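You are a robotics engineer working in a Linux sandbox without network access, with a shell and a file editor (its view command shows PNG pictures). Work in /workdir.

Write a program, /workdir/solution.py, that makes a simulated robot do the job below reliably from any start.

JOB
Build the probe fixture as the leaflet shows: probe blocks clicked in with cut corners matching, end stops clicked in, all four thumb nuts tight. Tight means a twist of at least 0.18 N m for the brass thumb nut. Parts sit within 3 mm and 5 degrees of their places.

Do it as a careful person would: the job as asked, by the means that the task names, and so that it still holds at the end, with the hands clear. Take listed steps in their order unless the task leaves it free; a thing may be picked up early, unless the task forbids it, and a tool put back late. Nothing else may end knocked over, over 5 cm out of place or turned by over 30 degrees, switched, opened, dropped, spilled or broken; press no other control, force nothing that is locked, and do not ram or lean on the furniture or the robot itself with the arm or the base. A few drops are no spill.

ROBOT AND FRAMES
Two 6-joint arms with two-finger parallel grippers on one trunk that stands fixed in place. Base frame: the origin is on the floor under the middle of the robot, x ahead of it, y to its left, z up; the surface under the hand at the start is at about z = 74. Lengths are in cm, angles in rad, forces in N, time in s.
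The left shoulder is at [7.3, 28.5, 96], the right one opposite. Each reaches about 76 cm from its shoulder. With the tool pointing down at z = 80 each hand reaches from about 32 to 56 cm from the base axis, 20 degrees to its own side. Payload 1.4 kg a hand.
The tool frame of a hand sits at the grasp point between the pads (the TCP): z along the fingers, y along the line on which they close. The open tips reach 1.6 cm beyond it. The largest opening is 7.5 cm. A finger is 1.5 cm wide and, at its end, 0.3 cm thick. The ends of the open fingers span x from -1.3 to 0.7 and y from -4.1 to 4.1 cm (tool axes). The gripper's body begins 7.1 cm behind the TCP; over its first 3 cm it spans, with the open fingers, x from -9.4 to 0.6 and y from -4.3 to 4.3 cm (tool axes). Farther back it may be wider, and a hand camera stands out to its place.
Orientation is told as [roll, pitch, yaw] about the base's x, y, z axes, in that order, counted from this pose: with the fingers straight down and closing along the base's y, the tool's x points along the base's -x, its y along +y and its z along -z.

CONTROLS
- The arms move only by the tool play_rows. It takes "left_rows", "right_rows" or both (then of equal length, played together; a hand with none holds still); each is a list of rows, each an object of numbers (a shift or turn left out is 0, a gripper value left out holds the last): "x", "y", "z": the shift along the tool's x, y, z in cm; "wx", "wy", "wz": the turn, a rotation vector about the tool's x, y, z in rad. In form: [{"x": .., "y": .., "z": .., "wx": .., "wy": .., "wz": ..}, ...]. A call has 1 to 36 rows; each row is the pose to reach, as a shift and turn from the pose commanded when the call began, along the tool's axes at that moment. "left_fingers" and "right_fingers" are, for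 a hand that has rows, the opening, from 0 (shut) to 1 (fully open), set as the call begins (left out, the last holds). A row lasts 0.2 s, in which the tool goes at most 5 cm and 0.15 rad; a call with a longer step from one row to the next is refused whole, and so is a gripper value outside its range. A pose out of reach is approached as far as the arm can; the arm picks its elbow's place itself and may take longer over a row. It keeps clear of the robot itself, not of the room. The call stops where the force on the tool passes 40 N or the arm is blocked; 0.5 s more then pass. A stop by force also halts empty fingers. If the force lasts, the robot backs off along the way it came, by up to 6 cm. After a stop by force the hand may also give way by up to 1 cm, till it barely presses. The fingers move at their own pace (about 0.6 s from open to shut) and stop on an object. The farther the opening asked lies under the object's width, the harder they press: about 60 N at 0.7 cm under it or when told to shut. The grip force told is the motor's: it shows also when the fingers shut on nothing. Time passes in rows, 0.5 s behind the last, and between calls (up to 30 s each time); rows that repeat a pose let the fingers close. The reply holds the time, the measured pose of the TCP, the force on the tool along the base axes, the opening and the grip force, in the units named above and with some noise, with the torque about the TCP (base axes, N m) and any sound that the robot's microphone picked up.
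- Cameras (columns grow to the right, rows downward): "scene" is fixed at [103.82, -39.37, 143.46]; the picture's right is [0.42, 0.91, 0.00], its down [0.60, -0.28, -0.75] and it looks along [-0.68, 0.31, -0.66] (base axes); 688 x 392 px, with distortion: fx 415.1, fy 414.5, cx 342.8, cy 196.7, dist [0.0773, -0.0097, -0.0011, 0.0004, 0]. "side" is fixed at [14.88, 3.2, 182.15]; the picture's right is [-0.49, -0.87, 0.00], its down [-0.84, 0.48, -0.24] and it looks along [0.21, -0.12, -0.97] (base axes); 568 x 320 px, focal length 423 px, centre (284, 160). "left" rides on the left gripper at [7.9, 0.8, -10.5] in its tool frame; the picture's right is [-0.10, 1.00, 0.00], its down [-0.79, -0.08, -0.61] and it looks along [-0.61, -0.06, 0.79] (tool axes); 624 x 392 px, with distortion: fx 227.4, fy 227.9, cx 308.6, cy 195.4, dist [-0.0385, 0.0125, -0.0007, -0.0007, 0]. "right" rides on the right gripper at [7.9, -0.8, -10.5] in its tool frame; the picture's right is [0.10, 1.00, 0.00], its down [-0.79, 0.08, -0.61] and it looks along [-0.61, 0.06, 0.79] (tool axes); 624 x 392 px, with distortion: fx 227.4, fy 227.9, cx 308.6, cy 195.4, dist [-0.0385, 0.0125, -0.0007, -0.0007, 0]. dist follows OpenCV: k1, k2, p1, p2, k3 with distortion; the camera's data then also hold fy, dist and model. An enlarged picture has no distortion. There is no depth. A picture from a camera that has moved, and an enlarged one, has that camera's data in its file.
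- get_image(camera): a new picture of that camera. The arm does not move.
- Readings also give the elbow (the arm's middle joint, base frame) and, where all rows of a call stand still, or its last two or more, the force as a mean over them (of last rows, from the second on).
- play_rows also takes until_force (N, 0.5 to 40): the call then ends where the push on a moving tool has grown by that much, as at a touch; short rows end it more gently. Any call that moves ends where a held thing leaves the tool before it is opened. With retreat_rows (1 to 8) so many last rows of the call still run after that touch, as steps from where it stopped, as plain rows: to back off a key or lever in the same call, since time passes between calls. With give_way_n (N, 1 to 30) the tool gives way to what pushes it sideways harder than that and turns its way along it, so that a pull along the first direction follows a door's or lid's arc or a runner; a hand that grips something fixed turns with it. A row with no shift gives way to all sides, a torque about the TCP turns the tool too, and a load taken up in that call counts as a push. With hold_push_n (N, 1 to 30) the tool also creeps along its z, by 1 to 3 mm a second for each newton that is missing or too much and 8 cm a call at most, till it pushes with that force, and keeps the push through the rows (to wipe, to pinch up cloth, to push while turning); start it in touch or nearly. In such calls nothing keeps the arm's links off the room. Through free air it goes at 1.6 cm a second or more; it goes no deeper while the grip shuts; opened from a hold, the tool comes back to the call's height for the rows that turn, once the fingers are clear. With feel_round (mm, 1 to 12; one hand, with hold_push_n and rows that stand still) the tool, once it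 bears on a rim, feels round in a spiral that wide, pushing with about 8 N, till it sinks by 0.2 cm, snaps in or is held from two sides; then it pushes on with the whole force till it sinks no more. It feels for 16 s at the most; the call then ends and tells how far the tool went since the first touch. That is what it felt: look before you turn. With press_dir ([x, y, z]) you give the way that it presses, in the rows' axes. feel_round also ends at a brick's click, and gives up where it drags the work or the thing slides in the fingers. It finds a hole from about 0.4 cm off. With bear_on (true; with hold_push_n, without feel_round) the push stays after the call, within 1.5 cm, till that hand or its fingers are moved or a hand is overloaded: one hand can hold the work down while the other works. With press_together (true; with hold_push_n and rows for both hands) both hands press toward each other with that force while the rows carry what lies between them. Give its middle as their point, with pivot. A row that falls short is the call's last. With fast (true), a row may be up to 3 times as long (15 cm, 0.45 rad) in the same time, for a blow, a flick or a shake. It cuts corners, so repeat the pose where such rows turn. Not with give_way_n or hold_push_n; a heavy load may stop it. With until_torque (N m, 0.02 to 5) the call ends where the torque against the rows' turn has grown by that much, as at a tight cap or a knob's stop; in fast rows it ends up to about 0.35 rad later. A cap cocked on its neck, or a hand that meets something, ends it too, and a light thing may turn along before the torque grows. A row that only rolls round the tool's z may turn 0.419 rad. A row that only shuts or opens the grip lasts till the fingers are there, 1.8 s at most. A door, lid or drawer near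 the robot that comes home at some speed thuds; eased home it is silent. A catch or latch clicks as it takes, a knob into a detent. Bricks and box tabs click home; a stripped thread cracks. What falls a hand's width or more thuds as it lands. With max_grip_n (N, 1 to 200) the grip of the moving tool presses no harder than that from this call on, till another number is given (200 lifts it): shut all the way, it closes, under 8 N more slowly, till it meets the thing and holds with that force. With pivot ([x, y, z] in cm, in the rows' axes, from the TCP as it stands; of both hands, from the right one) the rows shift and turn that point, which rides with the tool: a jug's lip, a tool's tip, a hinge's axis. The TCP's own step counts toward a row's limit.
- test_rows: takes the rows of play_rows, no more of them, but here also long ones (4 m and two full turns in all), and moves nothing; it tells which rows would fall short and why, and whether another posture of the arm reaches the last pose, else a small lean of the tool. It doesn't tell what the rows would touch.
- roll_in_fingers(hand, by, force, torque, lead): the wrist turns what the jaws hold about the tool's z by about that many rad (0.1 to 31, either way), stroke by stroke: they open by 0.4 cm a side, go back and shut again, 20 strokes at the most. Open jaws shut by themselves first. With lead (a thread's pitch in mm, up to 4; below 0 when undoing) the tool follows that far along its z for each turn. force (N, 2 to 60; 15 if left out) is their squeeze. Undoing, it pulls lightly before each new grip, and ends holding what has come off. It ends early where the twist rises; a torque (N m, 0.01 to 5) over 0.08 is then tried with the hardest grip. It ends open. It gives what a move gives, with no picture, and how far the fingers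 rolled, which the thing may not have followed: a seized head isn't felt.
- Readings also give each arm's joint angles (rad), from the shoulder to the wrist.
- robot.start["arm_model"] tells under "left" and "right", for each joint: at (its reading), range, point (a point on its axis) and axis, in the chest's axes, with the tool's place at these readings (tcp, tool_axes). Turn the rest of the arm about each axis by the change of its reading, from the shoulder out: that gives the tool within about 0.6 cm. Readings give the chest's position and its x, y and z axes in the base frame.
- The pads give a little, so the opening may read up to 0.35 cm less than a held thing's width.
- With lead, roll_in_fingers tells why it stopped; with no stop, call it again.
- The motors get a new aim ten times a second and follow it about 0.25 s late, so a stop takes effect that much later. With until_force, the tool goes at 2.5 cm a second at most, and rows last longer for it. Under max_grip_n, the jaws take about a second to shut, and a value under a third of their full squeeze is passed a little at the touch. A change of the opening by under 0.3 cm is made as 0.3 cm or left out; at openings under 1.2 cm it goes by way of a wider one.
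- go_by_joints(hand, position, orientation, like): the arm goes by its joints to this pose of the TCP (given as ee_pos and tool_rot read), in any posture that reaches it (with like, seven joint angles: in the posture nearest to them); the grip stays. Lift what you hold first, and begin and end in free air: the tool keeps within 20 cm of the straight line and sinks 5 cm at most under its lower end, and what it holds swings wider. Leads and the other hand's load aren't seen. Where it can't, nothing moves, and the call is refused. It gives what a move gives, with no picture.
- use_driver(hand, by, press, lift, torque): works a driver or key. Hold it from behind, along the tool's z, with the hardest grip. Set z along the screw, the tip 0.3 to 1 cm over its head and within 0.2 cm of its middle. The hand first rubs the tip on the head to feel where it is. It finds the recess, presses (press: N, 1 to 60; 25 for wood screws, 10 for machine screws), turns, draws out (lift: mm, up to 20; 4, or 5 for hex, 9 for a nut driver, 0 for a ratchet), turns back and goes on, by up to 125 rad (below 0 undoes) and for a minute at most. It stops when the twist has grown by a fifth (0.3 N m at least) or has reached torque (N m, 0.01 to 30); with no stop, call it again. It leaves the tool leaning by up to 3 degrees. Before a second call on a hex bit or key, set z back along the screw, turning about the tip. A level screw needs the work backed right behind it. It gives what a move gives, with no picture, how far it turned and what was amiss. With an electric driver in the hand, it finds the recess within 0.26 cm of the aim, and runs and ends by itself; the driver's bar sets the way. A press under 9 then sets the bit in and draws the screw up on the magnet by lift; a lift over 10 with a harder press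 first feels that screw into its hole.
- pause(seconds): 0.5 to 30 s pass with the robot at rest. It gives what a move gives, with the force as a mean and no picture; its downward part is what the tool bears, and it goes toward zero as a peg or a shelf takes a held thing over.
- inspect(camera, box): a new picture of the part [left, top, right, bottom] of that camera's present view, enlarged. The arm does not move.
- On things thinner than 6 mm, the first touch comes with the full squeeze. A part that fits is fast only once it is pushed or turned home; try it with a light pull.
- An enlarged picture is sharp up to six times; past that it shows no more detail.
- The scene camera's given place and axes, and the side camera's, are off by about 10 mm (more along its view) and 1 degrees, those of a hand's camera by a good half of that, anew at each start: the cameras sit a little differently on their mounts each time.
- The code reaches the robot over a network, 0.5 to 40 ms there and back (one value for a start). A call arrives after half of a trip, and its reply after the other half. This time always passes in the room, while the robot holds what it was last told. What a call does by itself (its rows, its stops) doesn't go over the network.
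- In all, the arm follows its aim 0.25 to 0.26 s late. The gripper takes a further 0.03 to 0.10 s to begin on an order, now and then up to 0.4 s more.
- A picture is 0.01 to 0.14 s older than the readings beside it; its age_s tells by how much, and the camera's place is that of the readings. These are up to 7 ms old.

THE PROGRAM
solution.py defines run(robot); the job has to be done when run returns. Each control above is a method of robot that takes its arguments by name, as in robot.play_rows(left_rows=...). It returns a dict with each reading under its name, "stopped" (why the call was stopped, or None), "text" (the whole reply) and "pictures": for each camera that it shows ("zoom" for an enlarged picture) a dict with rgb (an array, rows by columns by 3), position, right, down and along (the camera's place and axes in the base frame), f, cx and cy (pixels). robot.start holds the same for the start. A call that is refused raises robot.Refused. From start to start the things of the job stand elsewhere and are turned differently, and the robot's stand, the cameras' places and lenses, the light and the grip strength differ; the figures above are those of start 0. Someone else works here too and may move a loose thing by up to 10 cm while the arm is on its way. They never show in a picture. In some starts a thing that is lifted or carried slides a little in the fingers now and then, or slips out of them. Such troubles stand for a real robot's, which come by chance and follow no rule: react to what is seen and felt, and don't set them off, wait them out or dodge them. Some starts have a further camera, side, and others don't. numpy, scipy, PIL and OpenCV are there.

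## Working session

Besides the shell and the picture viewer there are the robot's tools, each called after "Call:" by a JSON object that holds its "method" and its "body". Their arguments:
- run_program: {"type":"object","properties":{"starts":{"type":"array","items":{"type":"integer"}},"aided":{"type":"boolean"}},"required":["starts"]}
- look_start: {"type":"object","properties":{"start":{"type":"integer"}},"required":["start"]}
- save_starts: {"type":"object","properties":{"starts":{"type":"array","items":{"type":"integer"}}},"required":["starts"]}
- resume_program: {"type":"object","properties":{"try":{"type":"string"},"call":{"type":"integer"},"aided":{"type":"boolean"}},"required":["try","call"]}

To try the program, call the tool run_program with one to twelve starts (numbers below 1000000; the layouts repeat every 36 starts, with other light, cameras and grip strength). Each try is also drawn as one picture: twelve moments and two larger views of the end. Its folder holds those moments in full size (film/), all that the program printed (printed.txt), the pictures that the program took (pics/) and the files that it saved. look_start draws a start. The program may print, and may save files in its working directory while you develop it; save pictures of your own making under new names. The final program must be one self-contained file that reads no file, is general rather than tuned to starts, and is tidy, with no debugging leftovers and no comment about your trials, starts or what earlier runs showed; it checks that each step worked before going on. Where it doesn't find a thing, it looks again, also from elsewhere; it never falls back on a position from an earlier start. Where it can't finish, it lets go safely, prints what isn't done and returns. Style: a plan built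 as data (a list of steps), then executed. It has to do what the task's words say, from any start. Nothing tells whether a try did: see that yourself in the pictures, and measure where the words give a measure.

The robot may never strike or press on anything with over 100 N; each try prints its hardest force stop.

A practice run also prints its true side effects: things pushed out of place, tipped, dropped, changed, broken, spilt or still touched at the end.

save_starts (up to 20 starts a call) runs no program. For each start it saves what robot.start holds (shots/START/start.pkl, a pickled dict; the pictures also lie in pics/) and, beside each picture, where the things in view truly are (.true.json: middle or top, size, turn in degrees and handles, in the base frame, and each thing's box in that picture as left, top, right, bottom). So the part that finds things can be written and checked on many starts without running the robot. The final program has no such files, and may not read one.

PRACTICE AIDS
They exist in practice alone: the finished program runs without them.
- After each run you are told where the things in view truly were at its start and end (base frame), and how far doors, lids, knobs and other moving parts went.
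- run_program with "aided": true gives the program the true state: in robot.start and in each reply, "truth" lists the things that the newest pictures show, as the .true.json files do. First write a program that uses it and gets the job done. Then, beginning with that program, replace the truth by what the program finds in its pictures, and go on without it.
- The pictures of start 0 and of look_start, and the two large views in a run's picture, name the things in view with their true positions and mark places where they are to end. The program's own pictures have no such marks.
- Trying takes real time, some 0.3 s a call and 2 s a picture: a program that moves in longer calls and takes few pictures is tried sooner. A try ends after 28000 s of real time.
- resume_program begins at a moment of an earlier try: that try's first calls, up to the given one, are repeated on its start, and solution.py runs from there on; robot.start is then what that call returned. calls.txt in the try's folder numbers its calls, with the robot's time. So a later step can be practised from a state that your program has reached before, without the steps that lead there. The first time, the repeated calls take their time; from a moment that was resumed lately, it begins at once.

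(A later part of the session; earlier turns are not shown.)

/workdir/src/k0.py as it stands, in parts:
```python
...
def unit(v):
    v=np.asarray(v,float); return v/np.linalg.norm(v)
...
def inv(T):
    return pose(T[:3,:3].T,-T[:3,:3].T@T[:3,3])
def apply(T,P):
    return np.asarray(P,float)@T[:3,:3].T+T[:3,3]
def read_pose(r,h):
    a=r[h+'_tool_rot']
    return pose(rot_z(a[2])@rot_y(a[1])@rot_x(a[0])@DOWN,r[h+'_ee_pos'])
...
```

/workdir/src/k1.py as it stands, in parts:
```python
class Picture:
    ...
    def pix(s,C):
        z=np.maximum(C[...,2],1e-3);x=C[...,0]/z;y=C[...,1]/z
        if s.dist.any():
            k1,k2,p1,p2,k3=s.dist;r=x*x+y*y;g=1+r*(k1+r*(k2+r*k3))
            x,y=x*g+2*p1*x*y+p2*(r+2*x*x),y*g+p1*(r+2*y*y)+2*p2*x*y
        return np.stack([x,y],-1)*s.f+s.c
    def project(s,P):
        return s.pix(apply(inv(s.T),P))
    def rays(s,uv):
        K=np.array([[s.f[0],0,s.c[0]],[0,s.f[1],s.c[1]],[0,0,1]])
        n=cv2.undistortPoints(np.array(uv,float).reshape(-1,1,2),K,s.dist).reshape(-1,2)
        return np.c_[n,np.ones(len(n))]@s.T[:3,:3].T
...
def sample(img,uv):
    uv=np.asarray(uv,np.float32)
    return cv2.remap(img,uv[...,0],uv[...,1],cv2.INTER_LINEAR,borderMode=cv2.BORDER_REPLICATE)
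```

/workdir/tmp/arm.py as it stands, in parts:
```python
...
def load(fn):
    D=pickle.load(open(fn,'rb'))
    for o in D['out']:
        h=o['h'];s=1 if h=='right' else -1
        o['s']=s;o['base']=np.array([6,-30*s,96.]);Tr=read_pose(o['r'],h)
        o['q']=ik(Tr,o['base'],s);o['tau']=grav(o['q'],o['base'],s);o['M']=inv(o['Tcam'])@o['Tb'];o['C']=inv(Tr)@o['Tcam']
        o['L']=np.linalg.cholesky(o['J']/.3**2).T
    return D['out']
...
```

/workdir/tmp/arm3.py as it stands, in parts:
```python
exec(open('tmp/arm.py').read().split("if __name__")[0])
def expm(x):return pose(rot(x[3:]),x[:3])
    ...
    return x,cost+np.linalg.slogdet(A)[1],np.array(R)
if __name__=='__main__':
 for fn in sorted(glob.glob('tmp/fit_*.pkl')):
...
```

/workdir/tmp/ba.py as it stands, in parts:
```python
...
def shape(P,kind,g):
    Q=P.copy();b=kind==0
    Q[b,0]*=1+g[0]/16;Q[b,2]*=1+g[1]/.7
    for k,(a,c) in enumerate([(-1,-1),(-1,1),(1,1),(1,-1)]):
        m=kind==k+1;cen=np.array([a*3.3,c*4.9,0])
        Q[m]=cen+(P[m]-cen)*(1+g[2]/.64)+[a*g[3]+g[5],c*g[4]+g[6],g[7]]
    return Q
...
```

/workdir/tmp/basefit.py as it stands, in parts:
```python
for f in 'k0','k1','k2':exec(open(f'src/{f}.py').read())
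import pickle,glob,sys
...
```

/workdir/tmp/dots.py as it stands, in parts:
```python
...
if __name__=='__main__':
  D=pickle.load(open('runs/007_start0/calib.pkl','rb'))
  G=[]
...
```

```bash
cd /workdir; cat > tmp/c.py <<'E'
for f in 'k0','k1','k2':exec(open(f'src/{f}.py').read())
import pickle,glob
D=pickle.load(open(sorted(glob.glob('runs/*_start3/calib.pkl'))[-1],'rb'))['data']
ims=[]
for d in D[:6]:
    T=read_pose(d['r'],'right');p=Picture(d['zoom']);ax=np.abs(d['ax'])
    a,b={0:(1,2),1:(0,2),2:(0,1)}[int(np.argmax(ax))]
    u,v=np.meshgrid(np.arange(-14,14,1/22),np.arange(-22,4,1/22) if b==2 else np.arange(-13,13,1/22))
    G=np.zeros(u.shape+(3,));G[...,a]=u;G[...,b]=v
    im=sample((255*(p.rgb/255.)**.6).astype(np.uint8),p.project(apply(T,G)))[:,:,::-1].copy();o=im.copy()
    v0=22 if b==2 else 13
    for k in range(-22,14,2):
        cv2.line(o,((k+14)*22,0),((k+14)*22,600),(0,255,255),1);cv2.line(o,(0,(k+v0)*22),(780,(k+v0)*22),(0,255,255),1)
    im=cv2.addWeighted(im,.75,o,.25,0)
    for k in range(-22,14,2):cv2.putText(im,str(k),((k+14)*22,12),0,.4,(0,0,255));cv2.putText(im,str(k),(0,(k+v0)*22),0,.4,(0,0,255))
    cv2.putText(im,str((T[:3,:3].T@unit(p.T[:3,3]-T[:3,3])).round(2)),(30,40),0,.6,(0,0,255),2)
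    ims.append(im)
cv2.imwrite('tmp/a.png',np.vstack([np.hstack(ims[:3]),np.hstack(ims[3:6])]))
E
python3 tmp/c.py
```

```text
(no output)
```

View /workdir/tmp/a.png

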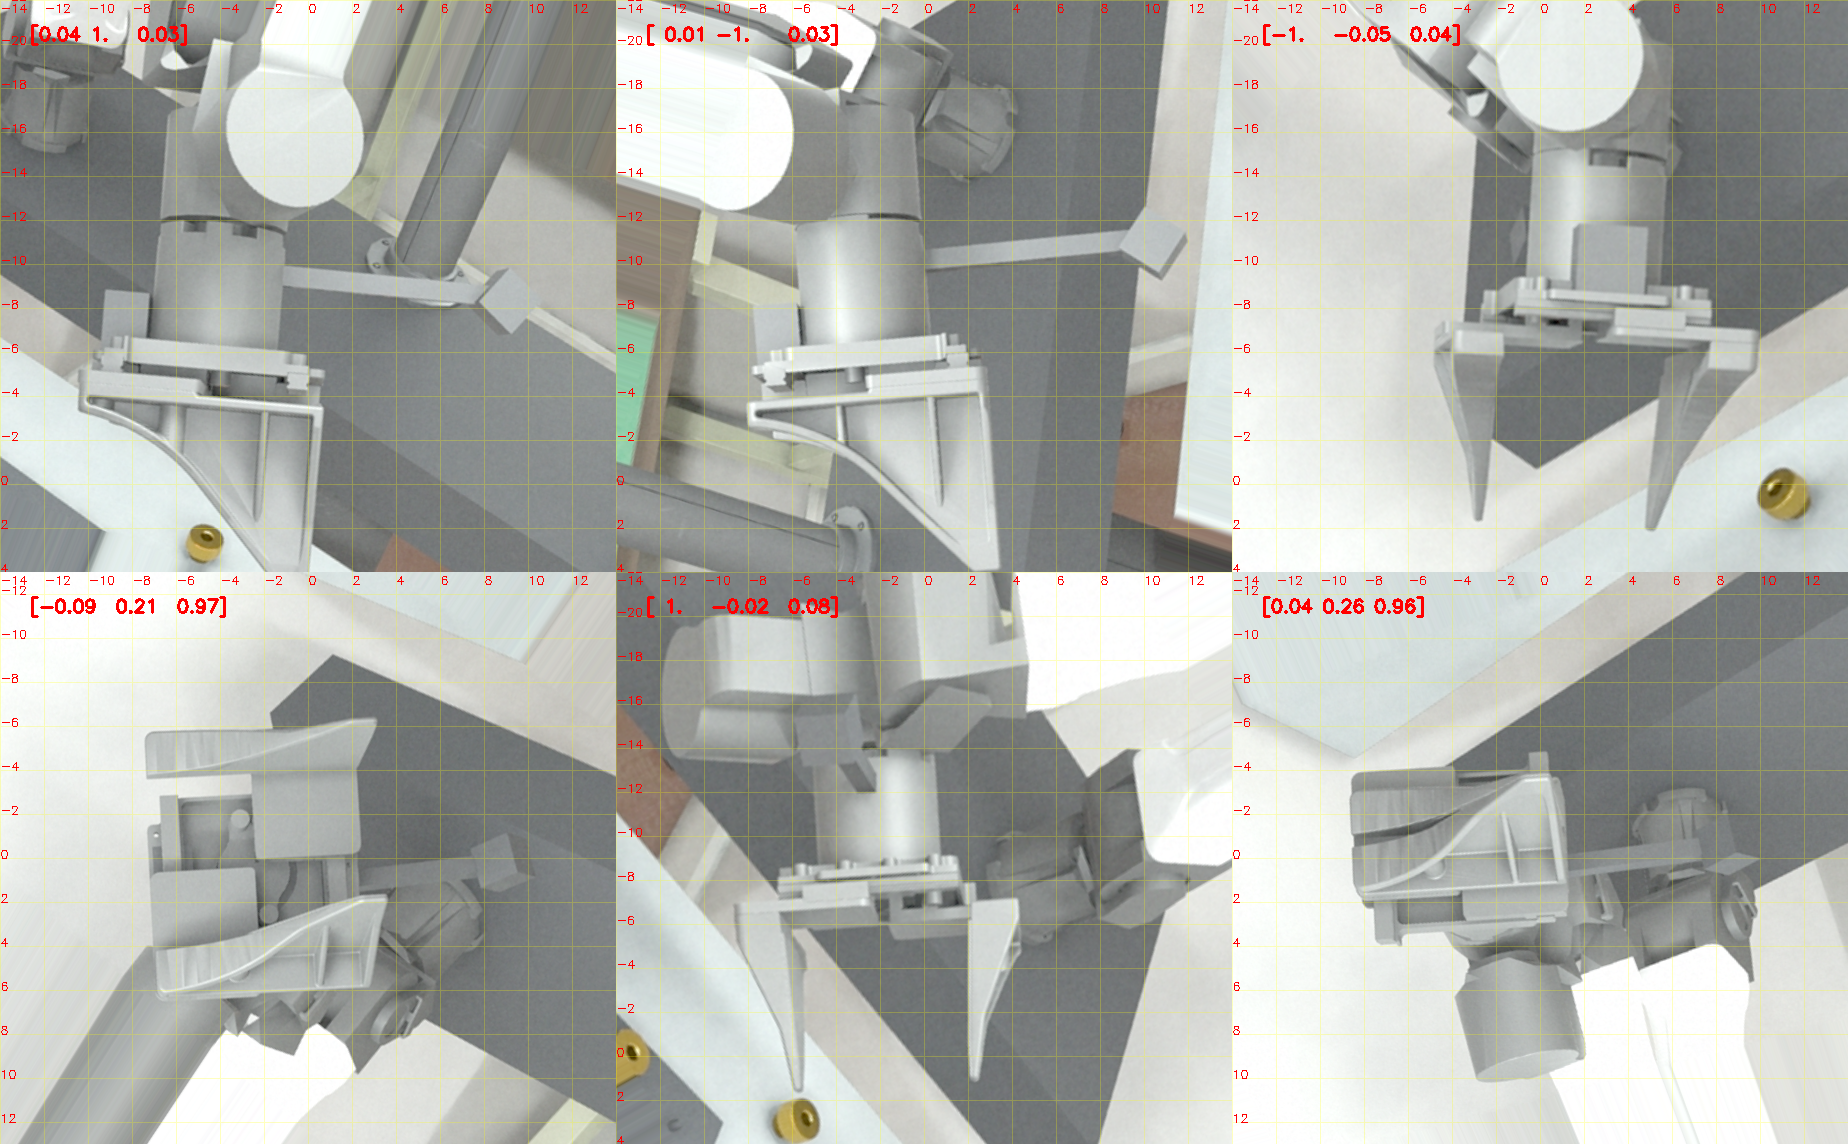

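```bash
cd /workdir; export OMP_NUM_THREADS=1 OPENBLAS_NUM_THREADS=1; cat > tmp/sfm.py <<'E'
exec(open('tmp/arm3.py').read().split("if __name__")[0])
import itertools
def posed(name):
    D=pickle.load(open(f'runs/{name}/calib.pkl','rb'));O=load(f'tmp/fit_{name}.pkl')
    return [Picture(D['data'][o['i']]['pic'],inv(o['M'])) for o in O],D
if __name__=='__main__':
 ims=[]
 for name in ['007_start0','007_start15','007_start21','007_start3']:
  P,D=posed(name);sift=cv2.SIFT_create(1500)
  F=[sift.detectAndCompute(cv2.resize(cv2.cvtColor(p.rgb,7),None,fx=2,fy=2,interpolation=2),None) for p in P];X=[]
  for i in range(len(P)):
   for j in range(i+1,min(i+5,len(P))):
    if np.linalg.norm(P[i].T[:3,3]-P[j].T[:3,3])<7:continue
    m=[a for a,b in cv2.BFMatcher().knnMatch(F[i][1],F[j][1],k=2) if a.distance<.7*b.distance]
    if not m:continue
    a=P[i].rays([np.array(F[i][0][k.queryIdx].pt)/2-.25 for k in m]);b=P[j].rays([np.array(F[j][0][k.trainIdx].pt)/2-.25 for k in m])
    for u,v in zip(a,b):
        t,r,*_=np.linalg.lstsq(np.c_[u,-v],P[j].T[:3,3]-P[i].T[:3,3],rcond=None)
        if len(r) and r[0]<.02 and t.min()>8 and unit(u)@unit(v)<.97:X.append(P[i].T[:3,3]+u*t[0])
  X=np.array(X);L=X[(X[:,0]>12)&(X[:,0]<45)&(np.abs(X[:,1])<30)&(X[:,2]>0)]
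  s=least_squares(lambda c:c[0]+c[1]*L[:,1]+c[2]*L[:,2]-L[:,0],[15,0,1],loss='cauchy',f_scale=.2);print(name,len(L),'x=',s.x,np.median(np.abs(s.fun)))
  c=s.x
  if name in('007_start0','007_start15'):
   for kind in (0,1):
    if kind==0:
        u,v=np.meshgrid(np.arange(-66,50,1/8),np.arange(-32,48,1/8));G=np.stack([v,u,0*u-1.6],-1);o=(-66,-32)
    else:
        u,v=np.meshgrid(np.arange(-58,58,1/8),np.arange(-4,36,1/8));G=np.stack([c[0]+c[1]*u+c[2]*v,u,v],-1);o=(-58,-4)
    S=[]
    for p in P:
        C=apply(inv(p.T),G);uv=p.pix(C);im=sample(p.rgb,uv).astype(np.float32)
        im[(C[...,2]<5)|(np.abs(C[...,0]/C[...,2])>1.3)|(uv[...,1]<0)|((uv[...,1]>170)&(uv[...,0]>110)&(uv[...,0]<510))|(uv[...,1]>390)]=np.nan;S.append(im.astype(np.float16))
    S=np.array(S);im=np.concatenate([np.nan_to_num(np.nanmedian(S[:,k:k+80].astype(np.float32),0)) for k in range(0,S.shape[1],80)]).astype(np.uint8)[:,:,::-1].copy()
    for k in range(-60,60,10):
        cv2.line(im,((k-o[0])*8,0),((k-o[0])*8,900),(0,255,255),1);cv2.line(im,(0,(k-o[1])*8),(1000,(k-o[1])*8),(0,255,255),1)
        cv2.putText(im,str(k),((k-o[0])*8,12),0,.4,(0,0,255));cv2.putText(im,str(k),(0,(k-o[1])*8),0,.4,(0,0,255))
    ims.append(im)
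 cv2.imwrite('tmp/a.png',np.hstack([np.vstack(ims[:2]),np.vstack(ims[2:4])]))
E
time python3 tmp/sfm.py 2>&1 | grep -v -i warn
```

```text
Traceback (most recent call last):
  File "/workdir/tmp/sfm.py", line 1, in <module>
    exec(open('tmp/arm3.py').read().split("if __name__")[0])
    ~~~~^^^^^^^^^^^^^^^^^^^^^^^^^^^^^^^^^^^^^^^^^^^^^^^^^^^^
  File "<string>", line 1
    exec(open('tmp/arm.py').read().split("
                                         ^
SyntaxError: unterminated string literal (detected at line 1)
real	0m0.033s
user	0m0.029s
sys	0m0.004s
```

View /workdir/tmp/a.png

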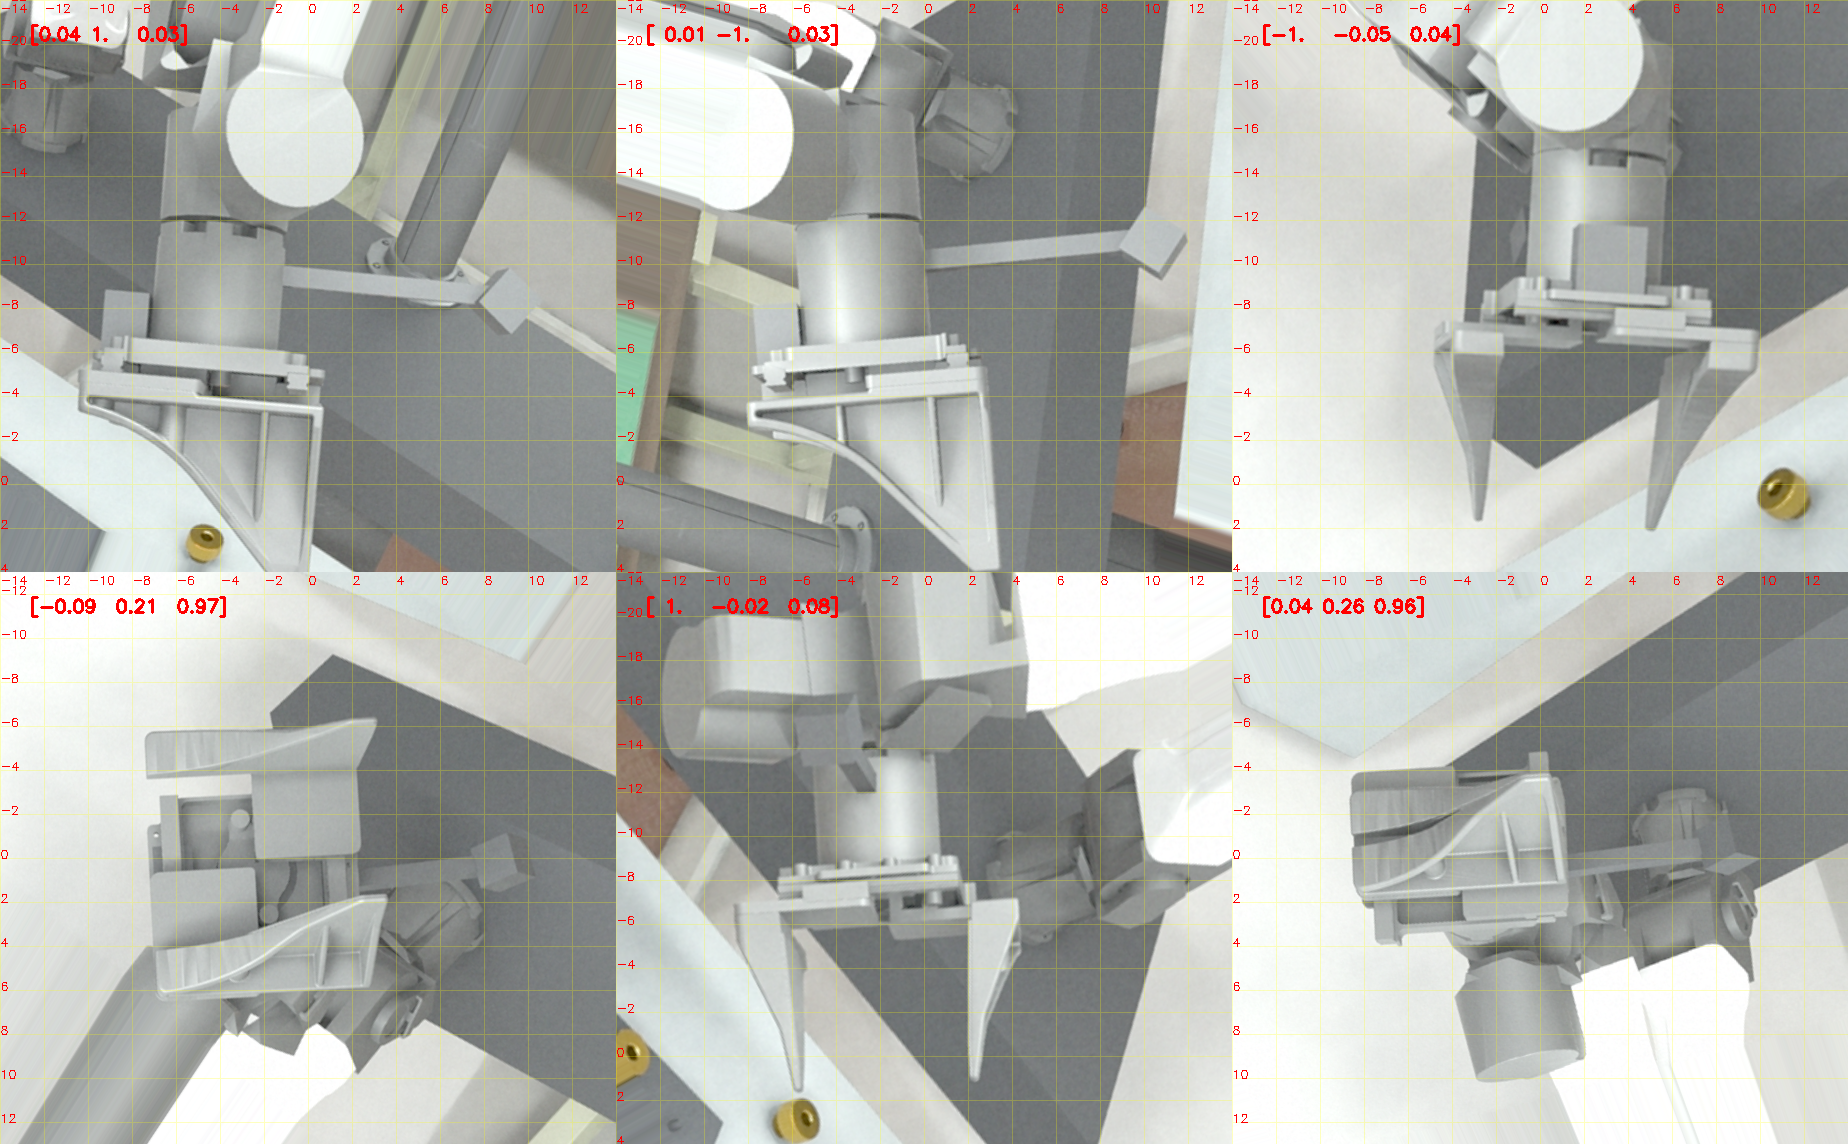

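```bash
cd /workdir; rm -f tmp/a.png; export OMP_NUM_THREADS=1 OPENBLAS_NUM_THREADS=1; sed -i "1s/.*/exec(open('tmp\/arm.py').read().split('if __name__')[0])/" tmp/sfm.py; time python3 tmp/sfm.py 2>&1 | grep -v -i warn
```

```text
  S=np.array(S);im=np.concatenate([np.nan_to_num(np.nanmedian(S[:,k:k+80].astype(np.float32),0)) for k in range(0,S.shape[1],80)]).astype(np.uint8)[:,:,::-1].copy()
007_start0 3035 x= [18.334  0.076  0.585] 0.22629003877626275
007_start15 4244 x= [16.591  0.082  0.564] 0.2175056371747388
007_start21 2813 x= [17.228 -0.036  0.578] 0.19305847730160153
007_start3 3854 x= [18.936 -0.116  0.569] 0.20195191532812728
real	0m51.955s
user	0m58.961s
sys	0m5.612s
```

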